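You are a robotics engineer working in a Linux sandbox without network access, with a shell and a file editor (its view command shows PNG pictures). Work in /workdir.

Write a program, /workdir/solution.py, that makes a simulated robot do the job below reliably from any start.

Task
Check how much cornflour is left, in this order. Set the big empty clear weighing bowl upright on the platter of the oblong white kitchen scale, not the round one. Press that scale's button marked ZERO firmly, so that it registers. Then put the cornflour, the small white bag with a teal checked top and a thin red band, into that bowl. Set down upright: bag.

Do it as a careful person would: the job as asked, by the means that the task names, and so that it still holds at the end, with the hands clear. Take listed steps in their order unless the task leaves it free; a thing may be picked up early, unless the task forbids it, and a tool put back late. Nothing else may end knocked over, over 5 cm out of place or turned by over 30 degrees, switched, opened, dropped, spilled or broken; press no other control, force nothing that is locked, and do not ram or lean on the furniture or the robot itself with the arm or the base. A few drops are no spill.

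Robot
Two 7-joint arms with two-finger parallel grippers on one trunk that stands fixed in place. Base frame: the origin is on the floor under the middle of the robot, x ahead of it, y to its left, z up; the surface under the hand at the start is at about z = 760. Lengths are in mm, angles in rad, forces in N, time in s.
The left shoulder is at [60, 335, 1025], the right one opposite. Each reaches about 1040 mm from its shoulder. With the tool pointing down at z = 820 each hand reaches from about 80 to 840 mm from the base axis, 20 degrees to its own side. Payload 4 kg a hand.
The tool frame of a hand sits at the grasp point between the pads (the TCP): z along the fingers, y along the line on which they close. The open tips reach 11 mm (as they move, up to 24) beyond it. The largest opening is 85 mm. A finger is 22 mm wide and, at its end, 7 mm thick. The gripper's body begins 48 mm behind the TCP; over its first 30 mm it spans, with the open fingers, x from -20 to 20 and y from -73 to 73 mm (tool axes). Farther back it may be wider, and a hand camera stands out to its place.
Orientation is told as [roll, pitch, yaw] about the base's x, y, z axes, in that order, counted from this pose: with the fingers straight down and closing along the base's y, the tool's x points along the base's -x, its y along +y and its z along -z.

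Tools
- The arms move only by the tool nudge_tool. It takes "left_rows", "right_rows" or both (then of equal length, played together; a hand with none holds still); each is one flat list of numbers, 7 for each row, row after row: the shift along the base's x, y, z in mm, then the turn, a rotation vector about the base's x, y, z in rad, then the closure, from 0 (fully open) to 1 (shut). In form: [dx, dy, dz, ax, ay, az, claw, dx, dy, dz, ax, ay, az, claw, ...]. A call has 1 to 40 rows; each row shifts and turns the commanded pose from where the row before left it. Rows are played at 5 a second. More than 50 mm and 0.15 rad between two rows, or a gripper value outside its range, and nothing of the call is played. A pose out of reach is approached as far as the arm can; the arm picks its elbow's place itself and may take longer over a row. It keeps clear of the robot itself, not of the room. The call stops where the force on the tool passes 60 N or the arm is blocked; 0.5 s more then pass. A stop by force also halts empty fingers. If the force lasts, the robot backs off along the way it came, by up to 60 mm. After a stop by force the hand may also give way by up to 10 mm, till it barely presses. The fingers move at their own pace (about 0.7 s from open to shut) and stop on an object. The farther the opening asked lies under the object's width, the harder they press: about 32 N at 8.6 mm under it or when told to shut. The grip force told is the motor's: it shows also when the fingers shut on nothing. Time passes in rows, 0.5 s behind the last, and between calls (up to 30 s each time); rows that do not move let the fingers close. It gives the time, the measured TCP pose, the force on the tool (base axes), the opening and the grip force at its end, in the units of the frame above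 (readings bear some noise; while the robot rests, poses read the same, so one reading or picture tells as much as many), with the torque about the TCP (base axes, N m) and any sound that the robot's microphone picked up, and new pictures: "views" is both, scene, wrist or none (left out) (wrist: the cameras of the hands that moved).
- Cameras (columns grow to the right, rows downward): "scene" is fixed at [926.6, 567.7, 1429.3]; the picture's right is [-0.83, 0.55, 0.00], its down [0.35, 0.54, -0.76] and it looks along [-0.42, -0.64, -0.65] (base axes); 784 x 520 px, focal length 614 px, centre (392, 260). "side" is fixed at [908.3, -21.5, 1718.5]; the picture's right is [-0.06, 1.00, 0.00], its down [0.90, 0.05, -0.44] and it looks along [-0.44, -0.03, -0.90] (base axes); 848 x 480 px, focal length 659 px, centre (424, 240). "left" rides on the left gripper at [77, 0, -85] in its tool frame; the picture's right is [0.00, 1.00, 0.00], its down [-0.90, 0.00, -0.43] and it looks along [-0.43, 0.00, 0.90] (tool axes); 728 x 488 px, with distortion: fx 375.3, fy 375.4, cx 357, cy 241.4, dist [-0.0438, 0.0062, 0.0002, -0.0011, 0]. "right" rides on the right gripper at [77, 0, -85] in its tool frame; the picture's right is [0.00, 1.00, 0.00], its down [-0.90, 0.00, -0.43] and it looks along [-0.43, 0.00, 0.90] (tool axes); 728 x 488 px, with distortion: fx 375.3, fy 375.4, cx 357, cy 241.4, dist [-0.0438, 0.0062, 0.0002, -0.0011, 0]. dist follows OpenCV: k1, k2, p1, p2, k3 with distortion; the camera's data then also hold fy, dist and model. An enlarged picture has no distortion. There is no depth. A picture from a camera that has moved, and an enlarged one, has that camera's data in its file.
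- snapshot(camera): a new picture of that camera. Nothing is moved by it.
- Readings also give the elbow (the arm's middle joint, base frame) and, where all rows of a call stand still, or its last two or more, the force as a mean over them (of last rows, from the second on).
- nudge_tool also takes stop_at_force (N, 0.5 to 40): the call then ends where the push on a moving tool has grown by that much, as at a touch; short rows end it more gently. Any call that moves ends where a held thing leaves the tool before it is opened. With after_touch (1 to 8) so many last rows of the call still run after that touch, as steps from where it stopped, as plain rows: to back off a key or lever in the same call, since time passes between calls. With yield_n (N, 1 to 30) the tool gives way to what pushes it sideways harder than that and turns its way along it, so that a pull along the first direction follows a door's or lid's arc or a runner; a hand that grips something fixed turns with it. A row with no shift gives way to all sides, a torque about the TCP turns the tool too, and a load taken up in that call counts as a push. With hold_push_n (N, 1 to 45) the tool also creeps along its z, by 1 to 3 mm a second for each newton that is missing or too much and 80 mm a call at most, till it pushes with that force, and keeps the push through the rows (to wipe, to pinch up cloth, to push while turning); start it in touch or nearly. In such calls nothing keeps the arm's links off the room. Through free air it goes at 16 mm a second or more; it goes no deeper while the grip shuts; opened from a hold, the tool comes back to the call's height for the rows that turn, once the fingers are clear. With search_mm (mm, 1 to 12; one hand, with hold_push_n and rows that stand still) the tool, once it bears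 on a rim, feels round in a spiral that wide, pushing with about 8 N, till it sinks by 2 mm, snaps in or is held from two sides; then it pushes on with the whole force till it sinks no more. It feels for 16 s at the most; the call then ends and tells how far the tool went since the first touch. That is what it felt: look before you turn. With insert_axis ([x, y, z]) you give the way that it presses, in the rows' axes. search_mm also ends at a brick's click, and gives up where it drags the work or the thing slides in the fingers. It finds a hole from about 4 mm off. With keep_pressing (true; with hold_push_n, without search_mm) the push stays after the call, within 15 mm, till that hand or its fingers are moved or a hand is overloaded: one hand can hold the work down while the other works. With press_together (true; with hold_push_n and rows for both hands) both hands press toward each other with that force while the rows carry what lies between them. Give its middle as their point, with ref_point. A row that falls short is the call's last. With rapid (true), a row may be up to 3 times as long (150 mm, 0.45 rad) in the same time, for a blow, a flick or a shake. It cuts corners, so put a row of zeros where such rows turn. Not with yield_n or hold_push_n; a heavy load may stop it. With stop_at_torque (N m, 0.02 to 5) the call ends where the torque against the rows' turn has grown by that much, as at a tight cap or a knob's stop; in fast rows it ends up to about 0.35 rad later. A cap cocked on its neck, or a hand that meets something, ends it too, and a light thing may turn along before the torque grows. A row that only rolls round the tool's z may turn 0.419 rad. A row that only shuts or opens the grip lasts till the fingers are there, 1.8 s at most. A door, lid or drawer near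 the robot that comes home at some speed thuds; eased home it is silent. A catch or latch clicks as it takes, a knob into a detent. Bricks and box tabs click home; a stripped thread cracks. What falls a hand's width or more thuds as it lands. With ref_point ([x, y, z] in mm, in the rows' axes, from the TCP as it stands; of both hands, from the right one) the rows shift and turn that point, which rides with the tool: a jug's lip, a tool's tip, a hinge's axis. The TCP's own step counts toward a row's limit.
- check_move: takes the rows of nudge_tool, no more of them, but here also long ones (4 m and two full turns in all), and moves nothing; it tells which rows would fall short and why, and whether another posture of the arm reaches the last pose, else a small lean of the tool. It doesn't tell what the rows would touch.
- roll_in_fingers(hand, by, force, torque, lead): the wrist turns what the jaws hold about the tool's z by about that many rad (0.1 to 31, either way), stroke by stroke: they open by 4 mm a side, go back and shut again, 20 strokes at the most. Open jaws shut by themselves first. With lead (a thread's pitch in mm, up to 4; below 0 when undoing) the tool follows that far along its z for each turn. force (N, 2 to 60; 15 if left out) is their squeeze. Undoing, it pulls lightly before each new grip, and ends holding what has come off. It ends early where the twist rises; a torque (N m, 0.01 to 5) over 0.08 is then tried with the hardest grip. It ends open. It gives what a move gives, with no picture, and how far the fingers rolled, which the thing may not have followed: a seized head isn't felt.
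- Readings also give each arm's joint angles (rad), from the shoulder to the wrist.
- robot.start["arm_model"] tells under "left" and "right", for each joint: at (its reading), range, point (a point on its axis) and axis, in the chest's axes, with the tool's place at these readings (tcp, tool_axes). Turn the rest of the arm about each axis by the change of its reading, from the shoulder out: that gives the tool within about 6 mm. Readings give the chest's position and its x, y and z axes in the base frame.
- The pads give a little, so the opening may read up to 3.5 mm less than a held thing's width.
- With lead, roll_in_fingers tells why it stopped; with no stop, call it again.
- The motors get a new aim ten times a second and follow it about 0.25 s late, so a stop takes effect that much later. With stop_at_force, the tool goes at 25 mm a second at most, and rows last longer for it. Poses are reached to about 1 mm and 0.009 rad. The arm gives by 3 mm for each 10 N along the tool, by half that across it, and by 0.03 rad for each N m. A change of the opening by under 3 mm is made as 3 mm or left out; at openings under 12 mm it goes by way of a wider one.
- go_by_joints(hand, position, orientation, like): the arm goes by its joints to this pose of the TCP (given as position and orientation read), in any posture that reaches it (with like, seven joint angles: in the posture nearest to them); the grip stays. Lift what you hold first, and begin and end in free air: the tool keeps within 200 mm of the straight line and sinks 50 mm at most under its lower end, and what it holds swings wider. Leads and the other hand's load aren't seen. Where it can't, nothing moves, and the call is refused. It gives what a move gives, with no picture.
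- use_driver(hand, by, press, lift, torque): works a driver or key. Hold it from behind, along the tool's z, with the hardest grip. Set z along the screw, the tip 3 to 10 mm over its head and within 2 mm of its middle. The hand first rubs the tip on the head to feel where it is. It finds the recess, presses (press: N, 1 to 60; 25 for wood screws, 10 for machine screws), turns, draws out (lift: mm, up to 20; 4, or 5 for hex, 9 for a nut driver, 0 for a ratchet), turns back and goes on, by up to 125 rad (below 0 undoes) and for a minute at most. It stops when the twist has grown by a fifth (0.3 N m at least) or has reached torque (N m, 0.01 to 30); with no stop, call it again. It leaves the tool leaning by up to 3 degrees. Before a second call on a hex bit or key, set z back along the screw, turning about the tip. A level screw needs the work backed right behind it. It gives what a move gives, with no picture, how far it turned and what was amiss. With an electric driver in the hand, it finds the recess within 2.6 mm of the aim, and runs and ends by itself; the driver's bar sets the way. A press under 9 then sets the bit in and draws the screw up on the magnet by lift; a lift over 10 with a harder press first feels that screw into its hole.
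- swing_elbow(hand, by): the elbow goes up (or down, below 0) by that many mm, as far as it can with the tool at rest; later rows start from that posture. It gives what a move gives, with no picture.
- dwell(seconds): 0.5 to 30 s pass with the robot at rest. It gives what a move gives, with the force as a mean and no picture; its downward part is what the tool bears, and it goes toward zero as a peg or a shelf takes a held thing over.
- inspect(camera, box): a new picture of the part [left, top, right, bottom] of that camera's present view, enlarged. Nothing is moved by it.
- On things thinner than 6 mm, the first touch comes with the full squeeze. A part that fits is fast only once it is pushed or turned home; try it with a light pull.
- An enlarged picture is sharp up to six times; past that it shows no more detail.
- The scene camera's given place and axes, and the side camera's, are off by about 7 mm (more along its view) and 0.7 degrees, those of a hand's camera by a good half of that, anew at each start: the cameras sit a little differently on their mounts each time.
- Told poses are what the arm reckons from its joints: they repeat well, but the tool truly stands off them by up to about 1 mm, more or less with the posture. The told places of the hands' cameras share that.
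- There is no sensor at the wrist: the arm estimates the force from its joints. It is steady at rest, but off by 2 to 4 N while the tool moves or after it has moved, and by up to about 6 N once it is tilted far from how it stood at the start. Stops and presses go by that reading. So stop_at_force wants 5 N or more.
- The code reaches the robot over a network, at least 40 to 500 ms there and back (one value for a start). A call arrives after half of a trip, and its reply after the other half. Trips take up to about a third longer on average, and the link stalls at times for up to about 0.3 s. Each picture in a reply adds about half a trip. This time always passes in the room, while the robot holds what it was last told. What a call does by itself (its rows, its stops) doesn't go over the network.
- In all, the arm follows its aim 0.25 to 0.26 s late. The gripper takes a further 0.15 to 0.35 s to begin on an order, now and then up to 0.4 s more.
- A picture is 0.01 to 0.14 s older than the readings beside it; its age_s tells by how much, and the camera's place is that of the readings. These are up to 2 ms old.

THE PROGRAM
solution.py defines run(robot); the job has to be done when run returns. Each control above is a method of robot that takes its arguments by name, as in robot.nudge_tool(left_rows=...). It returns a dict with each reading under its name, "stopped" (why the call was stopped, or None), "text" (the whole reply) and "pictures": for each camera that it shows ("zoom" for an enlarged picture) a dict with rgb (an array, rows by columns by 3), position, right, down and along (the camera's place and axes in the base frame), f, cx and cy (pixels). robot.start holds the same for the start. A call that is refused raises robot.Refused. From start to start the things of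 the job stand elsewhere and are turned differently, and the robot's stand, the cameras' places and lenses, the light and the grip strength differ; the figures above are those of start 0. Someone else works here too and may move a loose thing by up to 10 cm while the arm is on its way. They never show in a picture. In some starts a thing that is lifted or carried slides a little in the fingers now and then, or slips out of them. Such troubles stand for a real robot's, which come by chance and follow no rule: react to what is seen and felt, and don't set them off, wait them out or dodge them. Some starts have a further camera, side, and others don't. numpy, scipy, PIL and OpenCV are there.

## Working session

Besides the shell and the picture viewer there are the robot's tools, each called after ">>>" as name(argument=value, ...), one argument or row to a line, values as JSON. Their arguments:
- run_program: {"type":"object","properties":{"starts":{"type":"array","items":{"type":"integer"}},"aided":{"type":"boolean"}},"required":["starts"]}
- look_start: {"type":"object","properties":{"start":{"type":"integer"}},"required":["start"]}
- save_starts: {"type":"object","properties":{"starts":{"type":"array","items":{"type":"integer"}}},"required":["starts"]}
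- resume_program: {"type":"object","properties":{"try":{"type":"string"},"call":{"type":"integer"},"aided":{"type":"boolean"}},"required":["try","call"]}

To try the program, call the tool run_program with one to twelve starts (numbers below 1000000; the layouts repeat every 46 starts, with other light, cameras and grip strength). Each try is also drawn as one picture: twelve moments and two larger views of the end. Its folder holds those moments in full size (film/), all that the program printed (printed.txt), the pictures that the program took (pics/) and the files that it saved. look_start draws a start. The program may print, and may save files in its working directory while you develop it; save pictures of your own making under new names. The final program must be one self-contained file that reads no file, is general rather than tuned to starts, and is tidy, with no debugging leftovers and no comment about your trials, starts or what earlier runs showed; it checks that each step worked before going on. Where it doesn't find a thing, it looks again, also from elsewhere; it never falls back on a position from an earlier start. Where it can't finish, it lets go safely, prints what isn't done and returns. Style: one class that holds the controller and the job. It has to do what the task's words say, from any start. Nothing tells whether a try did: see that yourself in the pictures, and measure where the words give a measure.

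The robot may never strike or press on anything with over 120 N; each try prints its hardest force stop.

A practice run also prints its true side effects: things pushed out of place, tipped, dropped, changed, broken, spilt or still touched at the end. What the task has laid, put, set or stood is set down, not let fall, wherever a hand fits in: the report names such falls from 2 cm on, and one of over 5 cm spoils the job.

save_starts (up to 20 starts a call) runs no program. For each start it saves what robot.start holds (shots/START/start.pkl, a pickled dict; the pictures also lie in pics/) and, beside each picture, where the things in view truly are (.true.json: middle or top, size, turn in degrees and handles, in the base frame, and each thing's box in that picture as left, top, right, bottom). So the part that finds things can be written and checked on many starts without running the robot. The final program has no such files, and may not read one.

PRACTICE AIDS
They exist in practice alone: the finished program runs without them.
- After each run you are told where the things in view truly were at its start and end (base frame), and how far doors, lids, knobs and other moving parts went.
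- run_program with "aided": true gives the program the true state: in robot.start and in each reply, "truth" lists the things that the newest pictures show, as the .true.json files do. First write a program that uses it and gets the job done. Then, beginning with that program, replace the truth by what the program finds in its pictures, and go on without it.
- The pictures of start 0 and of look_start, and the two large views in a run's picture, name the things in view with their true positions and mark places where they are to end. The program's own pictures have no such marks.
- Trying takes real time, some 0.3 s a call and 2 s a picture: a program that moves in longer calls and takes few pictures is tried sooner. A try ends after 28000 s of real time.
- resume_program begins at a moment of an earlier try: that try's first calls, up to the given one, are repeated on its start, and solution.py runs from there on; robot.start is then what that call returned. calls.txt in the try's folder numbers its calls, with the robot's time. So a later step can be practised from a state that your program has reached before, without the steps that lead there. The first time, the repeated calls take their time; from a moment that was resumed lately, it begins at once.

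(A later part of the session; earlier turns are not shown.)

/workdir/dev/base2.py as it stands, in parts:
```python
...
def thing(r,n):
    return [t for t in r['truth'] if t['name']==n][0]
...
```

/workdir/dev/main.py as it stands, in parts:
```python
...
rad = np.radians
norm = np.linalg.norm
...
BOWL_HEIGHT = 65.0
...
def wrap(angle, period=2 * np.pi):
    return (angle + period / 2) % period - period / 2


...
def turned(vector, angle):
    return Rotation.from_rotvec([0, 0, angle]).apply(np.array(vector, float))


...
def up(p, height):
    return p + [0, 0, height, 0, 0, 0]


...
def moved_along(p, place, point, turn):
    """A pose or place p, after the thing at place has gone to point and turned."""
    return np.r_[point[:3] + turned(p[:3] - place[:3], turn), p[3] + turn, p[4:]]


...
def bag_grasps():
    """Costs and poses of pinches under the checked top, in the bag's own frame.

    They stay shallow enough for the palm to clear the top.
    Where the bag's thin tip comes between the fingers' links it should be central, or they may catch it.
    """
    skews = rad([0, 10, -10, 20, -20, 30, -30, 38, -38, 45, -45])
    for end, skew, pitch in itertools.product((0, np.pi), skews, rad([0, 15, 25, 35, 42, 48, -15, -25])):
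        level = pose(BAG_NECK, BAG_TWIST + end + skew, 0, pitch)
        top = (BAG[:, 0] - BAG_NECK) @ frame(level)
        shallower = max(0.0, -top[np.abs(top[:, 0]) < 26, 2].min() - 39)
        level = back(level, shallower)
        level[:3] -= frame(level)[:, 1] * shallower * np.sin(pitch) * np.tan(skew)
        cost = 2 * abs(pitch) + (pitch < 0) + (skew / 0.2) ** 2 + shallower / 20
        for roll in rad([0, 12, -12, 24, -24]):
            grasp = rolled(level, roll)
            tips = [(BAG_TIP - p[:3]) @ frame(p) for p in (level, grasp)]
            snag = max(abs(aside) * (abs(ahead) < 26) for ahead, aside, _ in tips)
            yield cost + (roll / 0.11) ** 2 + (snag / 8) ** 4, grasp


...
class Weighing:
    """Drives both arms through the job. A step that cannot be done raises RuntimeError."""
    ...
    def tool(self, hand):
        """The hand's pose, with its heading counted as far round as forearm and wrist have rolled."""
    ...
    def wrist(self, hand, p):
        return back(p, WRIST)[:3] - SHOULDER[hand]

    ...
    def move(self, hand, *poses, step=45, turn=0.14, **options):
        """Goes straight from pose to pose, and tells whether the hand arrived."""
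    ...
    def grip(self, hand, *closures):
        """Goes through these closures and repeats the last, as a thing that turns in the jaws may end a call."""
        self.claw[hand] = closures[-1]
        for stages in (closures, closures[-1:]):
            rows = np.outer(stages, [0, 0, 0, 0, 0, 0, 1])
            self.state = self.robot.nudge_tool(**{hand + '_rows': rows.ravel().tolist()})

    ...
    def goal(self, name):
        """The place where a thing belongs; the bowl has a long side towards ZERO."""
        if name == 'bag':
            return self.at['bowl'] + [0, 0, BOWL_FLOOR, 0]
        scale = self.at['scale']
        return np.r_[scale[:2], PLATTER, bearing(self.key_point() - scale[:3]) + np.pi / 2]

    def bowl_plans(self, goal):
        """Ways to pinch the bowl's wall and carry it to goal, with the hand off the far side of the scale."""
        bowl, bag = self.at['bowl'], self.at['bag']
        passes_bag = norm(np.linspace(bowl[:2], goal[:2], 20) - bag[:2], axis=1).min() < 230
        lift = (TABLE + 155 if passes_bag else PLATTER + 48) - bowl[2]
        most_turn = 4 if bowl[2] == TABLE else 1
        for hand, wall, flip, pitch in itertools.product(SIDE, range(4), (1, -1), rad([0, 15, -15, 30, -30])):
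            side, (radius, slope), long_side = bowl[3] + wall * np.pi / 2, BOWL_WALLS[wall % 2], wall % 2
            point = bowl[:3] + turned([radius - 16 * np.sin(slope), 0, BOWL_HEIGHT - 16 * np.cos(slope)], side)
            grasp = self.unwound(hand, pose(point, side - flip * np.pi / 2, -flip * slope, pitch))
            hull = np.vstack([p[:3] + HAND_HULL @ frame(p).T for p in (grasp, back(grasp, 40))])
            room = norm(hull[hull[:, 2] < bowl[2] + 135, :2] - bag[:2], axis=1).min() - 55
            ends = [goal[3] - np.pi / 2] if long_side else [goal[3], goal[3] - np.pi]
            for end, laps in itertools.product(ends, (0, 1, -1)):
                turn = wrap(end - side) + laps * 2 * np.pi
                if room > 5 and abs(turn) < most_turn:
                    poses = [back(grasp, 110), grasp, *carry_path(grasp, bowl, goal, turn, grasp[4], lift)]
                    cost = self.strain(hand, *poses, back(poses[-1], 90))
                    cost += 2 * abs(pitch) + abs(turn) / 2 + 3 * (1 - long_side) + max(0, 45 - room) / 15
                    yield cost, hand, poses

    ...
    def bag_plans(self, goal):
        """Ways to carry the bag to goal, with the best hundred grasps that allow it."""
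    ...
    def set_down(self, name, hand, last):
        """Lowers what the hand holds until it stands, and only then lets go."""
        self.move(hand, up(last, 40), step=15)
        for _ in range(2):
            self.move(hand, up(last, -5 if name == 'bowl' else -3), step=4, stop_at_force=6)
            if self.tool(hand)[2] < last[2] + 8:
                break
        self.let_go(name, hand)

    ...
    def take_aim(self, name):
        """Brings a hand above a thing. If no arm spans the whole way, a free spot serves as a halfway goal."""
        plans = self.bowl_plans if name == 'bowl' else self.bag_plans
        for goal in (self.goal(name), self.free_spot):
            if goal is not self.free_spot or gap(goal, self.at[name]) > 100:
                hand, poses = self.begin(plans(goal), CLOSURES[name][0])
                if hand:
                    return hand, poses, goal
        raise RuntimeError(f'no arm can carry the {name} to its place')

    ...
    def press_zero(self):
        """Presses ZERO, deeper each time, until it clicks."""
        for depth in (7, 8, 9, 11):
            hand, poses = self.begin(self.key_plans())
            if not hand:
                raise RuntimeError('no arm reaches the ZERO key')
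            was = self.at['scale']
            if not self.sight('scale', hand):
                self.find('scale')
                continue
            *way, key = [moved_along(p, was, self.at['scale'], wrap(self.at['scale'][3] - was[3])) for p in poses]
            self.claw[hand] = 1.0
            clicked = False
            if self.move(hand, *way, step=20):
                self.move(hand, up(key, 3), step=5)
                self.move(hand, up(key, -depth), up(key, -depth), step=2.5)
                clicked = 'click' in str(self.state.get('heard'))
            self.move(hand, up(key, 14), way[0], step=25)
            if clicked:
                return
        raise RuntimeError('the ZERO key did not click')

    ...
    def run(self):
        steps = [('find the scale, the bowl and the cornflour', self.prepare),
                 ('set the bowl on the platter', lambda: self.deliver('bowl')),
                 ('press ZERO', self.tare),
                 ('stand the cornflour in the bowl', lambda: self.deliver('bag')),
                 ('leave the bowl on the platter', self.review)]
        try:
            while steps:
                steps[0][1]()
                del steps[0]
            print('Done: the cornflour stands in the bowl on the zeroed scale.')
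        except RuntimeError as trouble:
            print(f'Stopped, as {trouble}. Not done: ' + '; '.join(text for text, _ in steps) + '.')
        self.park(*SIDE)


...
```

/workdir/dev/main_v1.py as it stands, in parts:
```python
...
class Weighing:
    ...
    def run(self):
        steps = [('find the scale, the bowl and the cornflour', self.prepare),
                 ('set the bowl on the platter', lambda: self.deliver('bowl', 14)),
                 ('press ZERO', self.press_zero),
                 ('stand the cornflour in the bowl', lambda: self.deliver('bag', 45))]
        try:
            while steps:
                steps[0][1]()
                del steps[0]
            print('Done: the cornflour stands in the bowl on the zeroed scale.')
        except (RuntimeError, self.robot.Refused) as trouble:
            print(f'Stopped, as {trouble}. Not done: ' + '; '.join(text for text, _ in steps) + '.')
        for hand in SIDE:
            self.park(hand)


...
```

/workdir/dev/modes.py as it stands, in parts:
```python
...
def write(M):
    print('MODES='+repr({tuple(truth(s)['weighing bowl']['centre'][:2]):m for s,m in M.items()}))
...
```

```bash
cd /workdir/dev; cat y8.py | head -70; cat > z7.py <<'EOF'
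import sys,numpy as np
sys.path.insert(0,'.');import main as M
src=open('main.py').read().replace('rad([0, 12, -12, 24, -24])','rad([0, 12, -12, 24, -24, 34, -34])')
import types;N=types.ModuleType('n');exec(src,N.__dict__)
for scale,bag in [([700,-250,81],[925,383,-76]),([700,-321,81],[905,255,-65]),([665,-286,81],[984,405,-80]),([665,-286,81],[945,432,-61]),([700,-321,81],[954,410,-65]),([665,-356,81],[969,434,107]),([700,-321,81],[1000,410,-65]),([700,-321,81],[1000,410,110])]:
  for K in(M,N):
    w=K.Weighing.__new__(K.Weighing);f=lambda v:np.r_[v[:2],760,np.radians(v[2])]
    w.at={'scale':f(scale),'bag':f(bag)};w.at['bowl']=w.goal('bowl')
    P=sorted(w.bag_plans(w.goal('bag')),key=lambda p:p[0])
    print(bag,[(round(c),np.round(np.degrees([K.wrap(p[1][3]-w.at['bag'][3]-K.BAG_TWIST),*p[1][4:]])).astype(int).tolist(),round(np.linalg.norm(w.wrist(h,p[1])))) for c,h,p in P[:2]])
EOF
python z7.py
```

```text
# ======== experiment ========
SETS=[[(0,48,20,-12),(0,48,20,-12),(0,48,20,-12),(0,48,30,-24),(0,48,38,-24),(0,48,10,-12),(0,48,0,12),(0,48,38,24)],
[(0,48,0,0),(0,48,-10,0),(0,42,-10,0),(0,48,0,0),(0,48,20,-12),(0,48,20,-12),(0,0,0,24),(0,0,0,-12),(0,15,0,-12),(0,15,0,12)]]
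def run(robot):
    w=Weighing(robot);hand='left'
    k=K+(abs(robot.start['left_position'][0]-523.9)>0.05)
    w.find('scale'); w.find('bag'); spot=np.array([715,265,TABLE]); H=rad(-5)
    def grasp_for(end,pitch,skew,roll=0):
        bag=w.at['bag'];neck,axis=bag[:3]+turned(BAG_NECK,bag[3]),bag[3]+BAG_TWIST
        top=placed(bag,BAG)[0][0]-neck
        g=pose(neck,axis+end*np.pi+skew,0,pitch);local=top@frame(g)
        sh=max(0.0,-local[np.abs(local[:,0])<26,2].min()-39);g=back(g,sh)
        g[:3]-=frame(g)[:,1]*sh*np.sin(pitch)*np.tan(skew)
        return w.unwound(hand,rolled(g,roll))
    T=SETS[k]
    first=min(((abs(grasp_for(e,0,0)[3]),e) for e in (0,1)))[1]
    for i,(e,p,s,r) in enumerate([(first,0,0,0)]+T):
        g=grasp_for(e,rad(p),rad(s),rad(r))
        if not w.begin([(0,hand,[back(g,110),g])])[0]: print('no way',e,p,s);return
        g2=w.close_in('bag',hand,g)
        if g2 is None:
            w.move(hand,back(g,110));w.sight('bag',hand);g=grasp_for(e,rad(p),rad(s),rad(r));w.move(hand,back(g,110));g2=w.close_in('bag',hand,g)
            if g2 is None: print('gone',e,p,s);return
        g=g2;bag=w.at['bag'];corner=(bag[:3]+turned([-50,21,123] if e==0 else [46,4,100],bag[3])-g[:3])@frame(g)
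        log=[]
        def note(): log.append('%.0f/%.0f%s'%(w.state['left_grip_width'],w.state['left_finger_force'],'!' if w.state['stopped'] else ''))
        w.grip(hand,0.87);note()
        w.move(hand,up(g,100),step=20);note();g=rolled(g,0)
        for d in (-120,100,0): w.move(hand,up(g,100)+[0,d,0,0,0,0],step=30);note()
        im=w.picture(hand)['rgb'][188:,207:507].copy();im[:24]=255
        cv2.putText(im,'e%d p%d s%d r%d %s'%(e,p,s,r,np.round(corner).astype(int).tolist()),(2,18),0,.5,(200,0,0),1);cv2.imwrite('h%02d.png'%i,im[...,::-1])
        ne,_,ns,_=T[min(i,len(T)-1)]
        held_yaw=bag[3]+0.9*rad(s)
        want=H-ne*np.pi-rad(ns)-BAG_TWIST
        if i:want+=0
        turn=wrap(want-held_yaw)
        last=w.unwound(hand,moved_along(g,bag,spot,turn))
        w.move(hand,up(last,100));w.set_down('bag',hand,last);w.at['bag']=np.r_[spot,want]
        ok=w.sight('bag',hand,slack=25)
        print(e,p,s,r,np.round(corner).astype(int).tolist(),' '.join(log),'off %.0f %.0f'%(gap(w.at['bag'],spot),np.degrees(wrap(w.at['bag'][3]-want))) if ok else 'LOST')
        if not ok:return
[925, 383, -76] [(23, [135, -12, 48], 697), (24, [135, -12, 42], 706)]
[925, 383, -76] [(23, [135, -12, 48], 697), (24, [135, -12, 42], 706)]
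[905, 255, -65] [(36, [135, -24, 48], 708), (74, [0, 24, 42], 702)]
[905, 255, -65] [(36, [135, -24, 48], 708), (46, [142, -34, 48], 706)]
[984, 405, -80] [(34, [135, -24, 48], 710)]
[984, 405, -80] [(34, [135, -24, 48], 710), (44, [142, -34, 48], 700)]
[945, 432, -61] [(279, [45, 0, 48], 703), (297, [20, 24, 48], 706)]
[945, 432, -61] [(45, [142, -34, 42], 708), (45, [142, -34, 48], 717)]
[954, 410, -65] [(445, [38, 12, 48], 705), (515, [30, 24, 42], 697)]
[954, 410, -65] [(46, [142, -34, 48], 714), (49, [135, -34, 48], 691)]
[969, 434, 107] [(31, [-142, 24, 48], 709), (34, [-135, 24, 48], 691)]
[969, 434, 107] [(31, [-142, 24, 48], 709), (34, [-135, 24, 48], 691)]
[1000, 410, -65] [(1162, [45, 24, 48], 706)]
[1000, 410, -65] [(757, [30, 34, 48], 710), (1049, [38, 34, 42], 702)]
[1000, 410, 110] [(35, [-135, 24, 48], 710)]
[1000, 410, 110] [(35, [-135, 24, 48], 710), (45, [-142, 34, 48], 699)]
```

```bash
cd /workdir; python - <<'EOF'
s=open('/workdir/dev/y8.py').read()
a=s.index('SETS=');b=s.index('def run')
s=s[:a]+'SETS=[[(1,48,-45,-24),(1,48,-38,-34),(1,42,-38,-34),(1,48,-45,-34),(1,48,-38,-34),(1,48,-45,-24)],\n[(1,48,38,24),(1,48,45,24),(1,48,38,34),(1,48,45,34),(1,48,-38,-34),(1,42,-45,-34)]]\n'+s[b:]
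open('/workdir/dev/y9.py','w').write(s)
EOF
(cat dev/main.py dev/y9.py; echo K=0) > solution.py
```

```text
(no output)
```

>>> run_program(
  starts=[0,6],
  aided=true,
)

```text
start 0: the program ran to its end; ended at 257 s after 163 calls; force stops 0; side effects: none; picture: runs/041_start0/film.png
truly, at the start (base frame, mm): weighing bowl middle [590.0, 69.0, 793.0], turned 134.0 degrees; scale platter top [700.0, -321.0, 800.0], turned -135.0 degrees; scale zero button middle [675.0, -220.0, 787.0], slid to -0.0 (shut 0.0, open 2.0); cornflour bag middle [712.0, 244.0, 822.0], turned -117.0 degrees; scale bowl top [590.0, 69.0, 764.0], turned 134.0 degrees; kitchen scale middle [707.0, -288.0, 780.0], turned 171.0 degrees; scale power button middle [761.0, -233.0, 787.0], slid to -0.0 (shut 0.0, open 2.0); round scale tare button middle [756.0, -410.0, 782.0], slid to -0.0 (shut 0.0, open 2.0); spatula middle [821.0, -146.0, 766.0], turned -48.0 degrees; round scale power button middle [782.0, -410.0, 782.0], slid to -0.0 (shut 0.0, open 2.0)
truly, at the end (base frame, mm): weighing bowl middle [590.0, 69.0, 793.0], turned 134.0 degrees; scale platter top [700.0, -321.0, 800.0], turned -135.0 degrees; scale zero button middle [675.0, -220.0, 787.0], slid to -0.0 (shut 0.0, open 2.0); cornflour bag middle [723.0, 268.0, 822.0]; scale bowl top [590.0, 69.0, 764.0], turned 134.0 degrees; dough ball middle [973.0, 80.0, 773.0]; dough ball middle [998.0, 130.0, 773.0]; dough ball middle [1005.0, 52.0, 774.0]; dough piece middle [940.0, -51.0, 770.0]; dough ball middle [1030.0, 94.0, 774.0]; dough piece middle [902.0, -95.0, 772.0]; work tray middle [903.0, -98.0, 774.0], turned -131.0 degrees; dough piece middle [898.0, -115.0, 773.0]; spatula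 middle [821.0, -146.0, 766.0], turned -48.0 degrees; dough ball middle [1065.0, 130.0, 772.0]
truly, parts that move: scale zero button slides from 0 (shut) to 2 (open) mm: -0 at the start, -0 to -0 on the way, -0 at the end; scale power button slides from 0 (shut) to 2 (open) mm: -0 at the start, -0 to -0 on the way, -0 at the end; round scale tare button slides from 0 (shut) to 2 (open) mm: -0 at the start, -0 to -0 on the way, -0 at the end; round scale power button slides from 0 (shut) to 2 (open) mm: -0 at the start, -0 to -0 on the way, -0 at the end
1 0 0 0 [-45, 7, -30] 16/16 16/15 16/15 16/15 15/14 off 5 2
1 48 -45 -24 [-9, 46, -28] 16/18 16/18 16/18 16/17 16/17 off 8 -2
1 48 -38 -34 [-15, 42, -25] 16/14 16/14 16/14 16/14 15/15 off 5 3
1 42 -38 -34 [-18, 42, -23] 16/16 16/16 16/16 16/15 16/16 off 8 1
1 48 -45 -34 [-15, 48, -23] 16/15 15/14 15/14 15/13 15/13 off 10 2
1 48 -38 -34 [-15, 42, -25] 16/15 16/16 16/16 16/15 16/15 off 2 8
1 48 -45 -24 [-9, 46, -28] 16/17 16/16 16/16 16/16 16/17 off 4 1

start 6: the program ran to its end; ended at 192 s after 105 calls; force stops 0; side effects: cornflour tipped; cornflour bag was let fall 4 cm into its place; picture: runs/041_start6/film.png
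truly, at the start (base frame, mm): weighing bowl middle [565.0, 158.0, 793.0], turned 133.0 degrees; scale platter top [665.0, -286.0, 800.0], turned -135.0 degrees; scale zero button middle [639.0, -184.0, 787.0], slid to -0.0 (shut 0.0, open 2.0); cornflour bag middle [709.0, 260.0, 822.0], turned 123.0 degrees; scale bowl top [565.0, 158.0, 764.0], turned 133.0 degrees; kitchen scale middle [672.0, -253.0, 780.0], turned 171.0 degrees; scale power button middle [726.0, -198.0, 787.0], slid to -0.0 (shut 0.0, open 2.0)
truly, at the end (base frame, mm): weighing bowl middle [628.0, 194.0, 793.0], turned 145.0 degrees; scale platter top [665.0, -286.0, 800.0], turned -135.0 degrees; scale zero button middle [639.0, -184.0, 787.0], slid to -0.0 (shut 0.0, open 2.0); cornflour bag middle [777.0, 295.0, 780.0]; scale bowl top [628.0, 194.0, 764.0], turned 145.0 degrees; dough ball middle [937.0, 115.0, 773.0]; dough ball middle [963.0, 166.0, 773.0]; dough ball middle [969.0, 88.0, 774.0]; dough ball middle [994.0, 130.0, 774.0]; dough piece middle [905.0, -15.0, 770.0]; dough piece middle [867.0, -60.0, 772.0]; work tray middle [868.0, -63.0, 774.0], turned -131.0 degrees; dough ball middle [1029.0, 166.0, 772.0]; dough piece middle [863.0, -80.0, 773.0]; spatula middle [786.0, -110.0, 766.0], turned -48.0 degrees; dough ball middle [1005.0, 57.0, 773.0]
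truly, parts that move: scale zero button slides from 0 (shut) to 2 (open) mm: -0 at the start, -0 to -0 on the way, -0 at the end; scale power button slides from 0 (shut) to 2 (open) mm: -0 at the start, -0 to -0 on the way, -0 at the end; round scale tare button slides from 0 (shut) to 2 (open) mm: -0 at the start, -0 to -0 on the way, -0 at the end; round scale power button slides from 0 (shut) to 2 (open) mm: -0 at the start, -0 to -0 on the way, -0 at the end
1 0 0 0 [-45, 7, -30] 17/15 15/14 14/13 14/12 14/13 off 5 1
1 48 38 24 [-11, -25, -35] 14/11 14/10 14/10 14/10 14/10 off 9 9
1 48 45 24 [-11, -30, -33] 14/11 14/9 13/8 13/8 13/8 off 15 4
1 48 38 34 [-15, -27, -32] 13/6 12/4 12/4 12/4 12/3 off 10 -2
gone 1 48 45
```

```bash
cd /workdir; grep -E "bowl (left|right)#|GONE|begin" runs/036_start6/log.txt | head -14 | cut -c1-110
```

```text
  16  begin right ([663,-281,1033,5,0,25],[663,-281,1033,5,0,25])
  26  begin left ([724,269,1033,-6,0,25],[724,269,1033,-6,0,25])
  30  begin left ([567,161,1033,-19,0,25],[567,161,1033,-19,0,25])
       bowl left#6 (([567,159,760,132],0.69)) 0.2s
  36  begin left ([505,103,810,-48,24,-15],[644,-204,965,-166,24,-15])
        bowl left#7 (([566,158,760,133],0.56)) 0.2s
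        bowl left#8 (([566,158,760,132],0.52)) 0.2s
        bowl left#9 (([566,158,760,132],0.35)) 0.2s
       bowl left#11 (([665,-285,800,15],0.48)) 0.2s
  71  begin left ([633,-156,870,-76,0,30],[639,-180,814,-76,0,30])
  88  begin right ([661,-285,1073,5,0,25],[661,-285,1073,5,0,25])
       bowl right#13 (([665,-285,800,17],0.66)) 0.2s
 100  begin left ([705,267,839,-66,0,42],[658,-282,979,-48,0,42])
 131  begin left ([609,-228,1062,-46,0,45],[609,-228,1062,-46,0,45])
```

View /workdir/runs/041_start6/film.png

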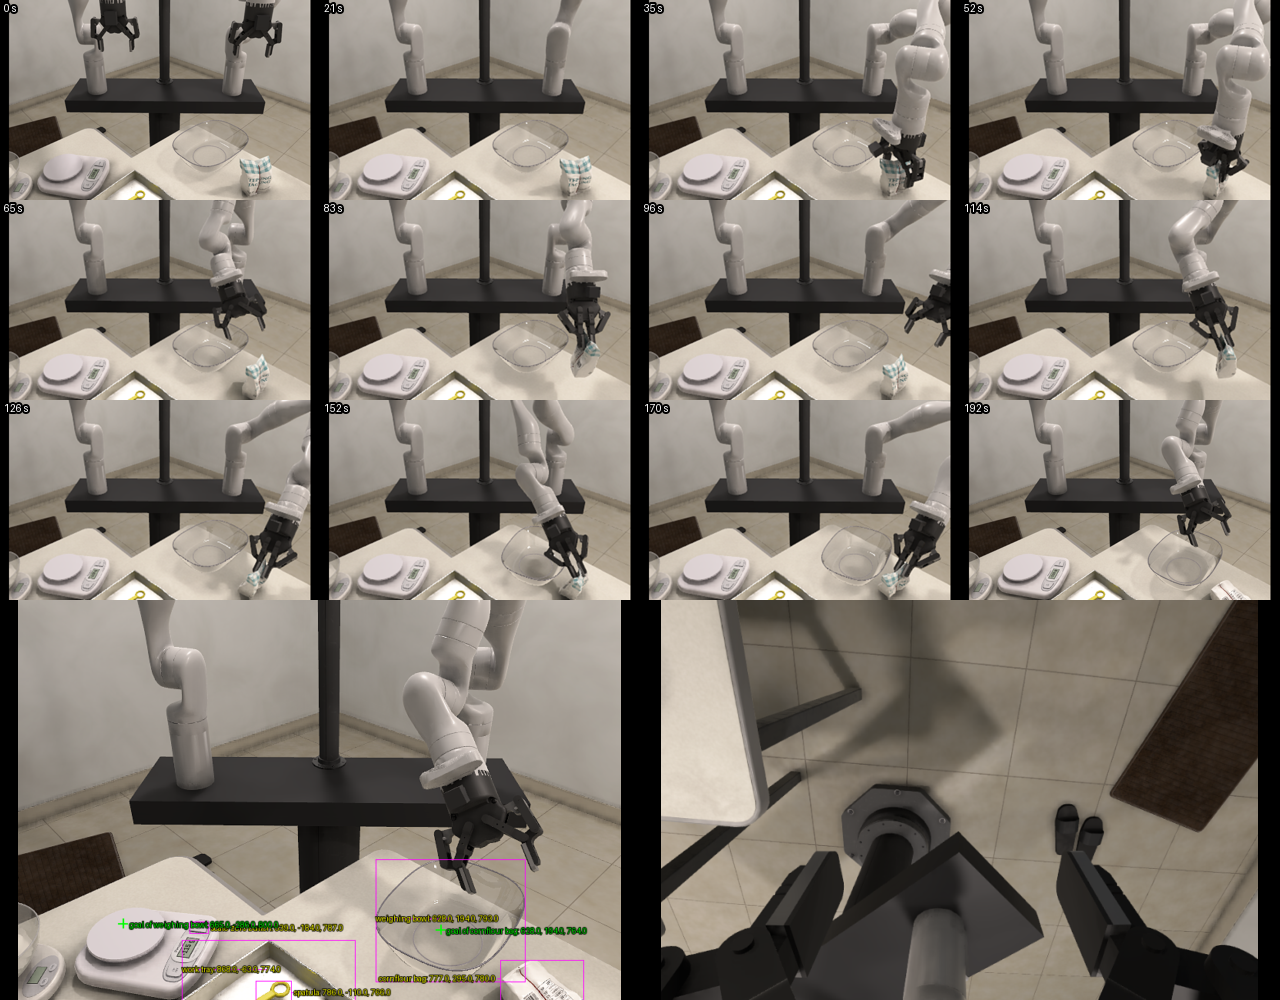

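```bash
cd /workdir; python - <<'EOF'
s=open('/workdir/dev/main.py').read()
s=s.replace('''        for roll in rad([0, 12, -12, 24, -24]):
''','''        for roll in rad([0, 12, -12, 24, -24, 34]) * np.cos(end):
''')
s=s.replace('''        for _ in range(2):
            self.move(hand, up(last, -5 if name == 'bowl' else -3), step=4, stop_at_force=6)
            if self.tool(hand)[2] < last[2] + 8:
                break
''','''        height = np.inf
        for _ in range(4):
            self.move(hand, up(last, -5 if name == 'bowl' else -3), step=4, stop_at_force=6)
            before, height = height, self.tool(hand)[2]
            if height < last[2] + 8 or height > before - 3:
                break
''')
s=s.replace('''        """Lowers what the hand holds until it stands, and only then lets go."""
''','''        """Lowers what the hand holds until it stands, then lets go. An early touch has to be felt twice."""
''')
s=s.replace("        except RuntimeError as trouble:","        except (RuntimeError, self.robot.Refused) as trouble:")
open('/workdir/dev/main.py','w').write(s)
EOF
awk 'length>110{print FILENAME":"FNR": "length}' dev/main.py; python -m pyflakes dev/main.py 2>&1 | head; diff dev/main_v3.py dev/main.py; cd dev; python z7.py | awk 'NR%2==1'
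```

```text
dev/main.py:544: 113
dev/main.py:560: 115
dev/main.py:694: 111
dev/main.py:793: 111
dev/main.py:873: 114
python3.13: No module named pyflakes
25a26
> REST_JOINTS = [-0.77, 0.16, 0.0, 1.63, 0.0, 1.35, 0.07]
194c195
<         for roll in rad([0, 12, -12, 24, -24]):
---
>         for roll in rad([0, 12, -12, 24, -24, 34]) * np.cos(end):
481c482
<         """The hand's pose, with its heading counted as far round as the last joint has turned."""
---
>         """The hand's pose, with its heading counted as far round as forearm and wrist have rolled."""
485c486,487
<         wound = bearing(self.wrist(hand, p)) - SIDE[hand] * self.state[hand + '_joint angles'][6]
---
>         joints = self.state[hand + '_joint angles']
>         wound = bearing(self.wrist(hand, p)) - SIDE[hand] * (joints[4] + joints[6])
556a559,572
>     def untangle(self, hand):
>         """Puts an arm whose shoulder or wrist has swung over back into its usual posture; tells whether it did."""
>         _, shoulder, upper_arm, _, forearm, wrist, _ = self.state[hand + '_joint angles']
>         if min(shoulder, wrist) > 0 and max(abs(upper_arm), abs(forearm)) < 1.5:
>             return False
>         self.park(hand)
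>         try:
>             self.state = self.robot.go_by_joints(hand=hand, position=list(self.state[hand + '_position']),
>                                                  orientation=list(self.state[hand + '_orientation']),
>                                                  like=REST_JOINTS)
>         except self.robot.Refused:
>             return False
>         return True
> 
580c596
<             way = stops < 3 and self.route(hand, *poses)
---
>             way = self.route(hand, *poses) or self.untangle(hand) and self.route(hand, *poses)
586a603,604
>                 if stops == 3:
>                     break
758c776
<         """Lowers what the hand holds until it stands, and only then lets go."""
---
>         """Lowers what the hand holds until it stands, then lets go. An early touch has to be felt twice."""
760c778,779
<         for _ in range(2):
---
>         height = np.inf
>         for _ in range(4):
762c781,782
<             if self.tool(hand)[2] < last[2] + 8:
---
>             before, height = height, self.tool(hand)[2]
>             if height < last[2] + 8 or height > before - 3:
806a827
>             print(f'The fingers have missed or lost the {name}.')
897c918
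<         except RuntimeError as trouble:
---
>         except (RuntimeError, self.robot.Refused) as trouble:
[925, 383, -76] [(23, [135, -12, 48], 697), (24, [135, -12, 42], 706)]
[905, 255, -65] [(36, [135, -24, 48], 708), (46, [142, -34, 48], 706)]
[984, 405, -80] [(34, [135, -24, 48], 710), (44, [142, -34, 48], 700)]
[945, 432, -61] [(45, [142, -34, 42], 708), (45, [142, -34, 48], 717)]
[954, 410, -65] [(46, [142, -34, 48], 714), (49, [135, -34, 48], 691)]
[969, 434, 107] [(31, [-142, 24, 48], 709), (34, [-135, 24, 48], 691)]
[1000, 410, -65] [(757, [30, 34, 48], 710), (1049, [38, 34, 42], 702)]
[1000, 410, 110] [(35, [-135, 24, 48], 710)]
```

```bash
cd /workdir; python - <<'EOF'
s=open('/workdir/dev/main.py').read()
def rep(a,b):
    global s
    assert s.count(a)==1,a
    s=s.replace(a,b)
rep('"""Goes through these closures and repeats the last, as a thing that turns in the jaws may end a call."""',
    '"""Goes through these closures and repeats the last, as a thing turning in the jaws can end a call."""')
rep('"""Puts an arm whose shoulder or wrist has swung over back into its usual posture; tells whether it did."""',
    '"""Resets an arm whose shoulder or wrist has swung over; tells whether it did."""')
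rep('''            point = bowl[:3] + turned([radius - 16 * np.sin(slope), 0, BOWL_HEIGHT - 16 * np.cos(slope)], side)
''','''            pinch = [radius - 16 * np.sin(slope), 0, BOWL_HEIGHT - 16 * np.cos(slope)]
            point = bowl[:3] + turned(pinch, side)
''')
rep('"""Brings a hand above a thing. If no arm spans the whole way, a free spot serves as a halfway goal."""',
    '"""Brings a hand above a thing. If no arm spans the whole way, a free spot is the halfway goal."""')
rep('''            *way, key = [moved_along(p, was, self.at['scale'], wrap(self.at['scale'][3] - was[3])) for p in poses]
''','''            now = self.at['scale']
            *way, key = [moved_along(p, was, now, wrap(now[3] - was[3])) for p in poses]
''')
open('/workdir/dev/main.py','w').write(s)
EOF
awk 'length>110{print FILENAME":"FNR": "length}' dev/main.py; cat dev/main.py dev/dbg.py > solution.py; python -c "import solution"; rm -f log.txt joints.txt
```

```text
(no output)
```

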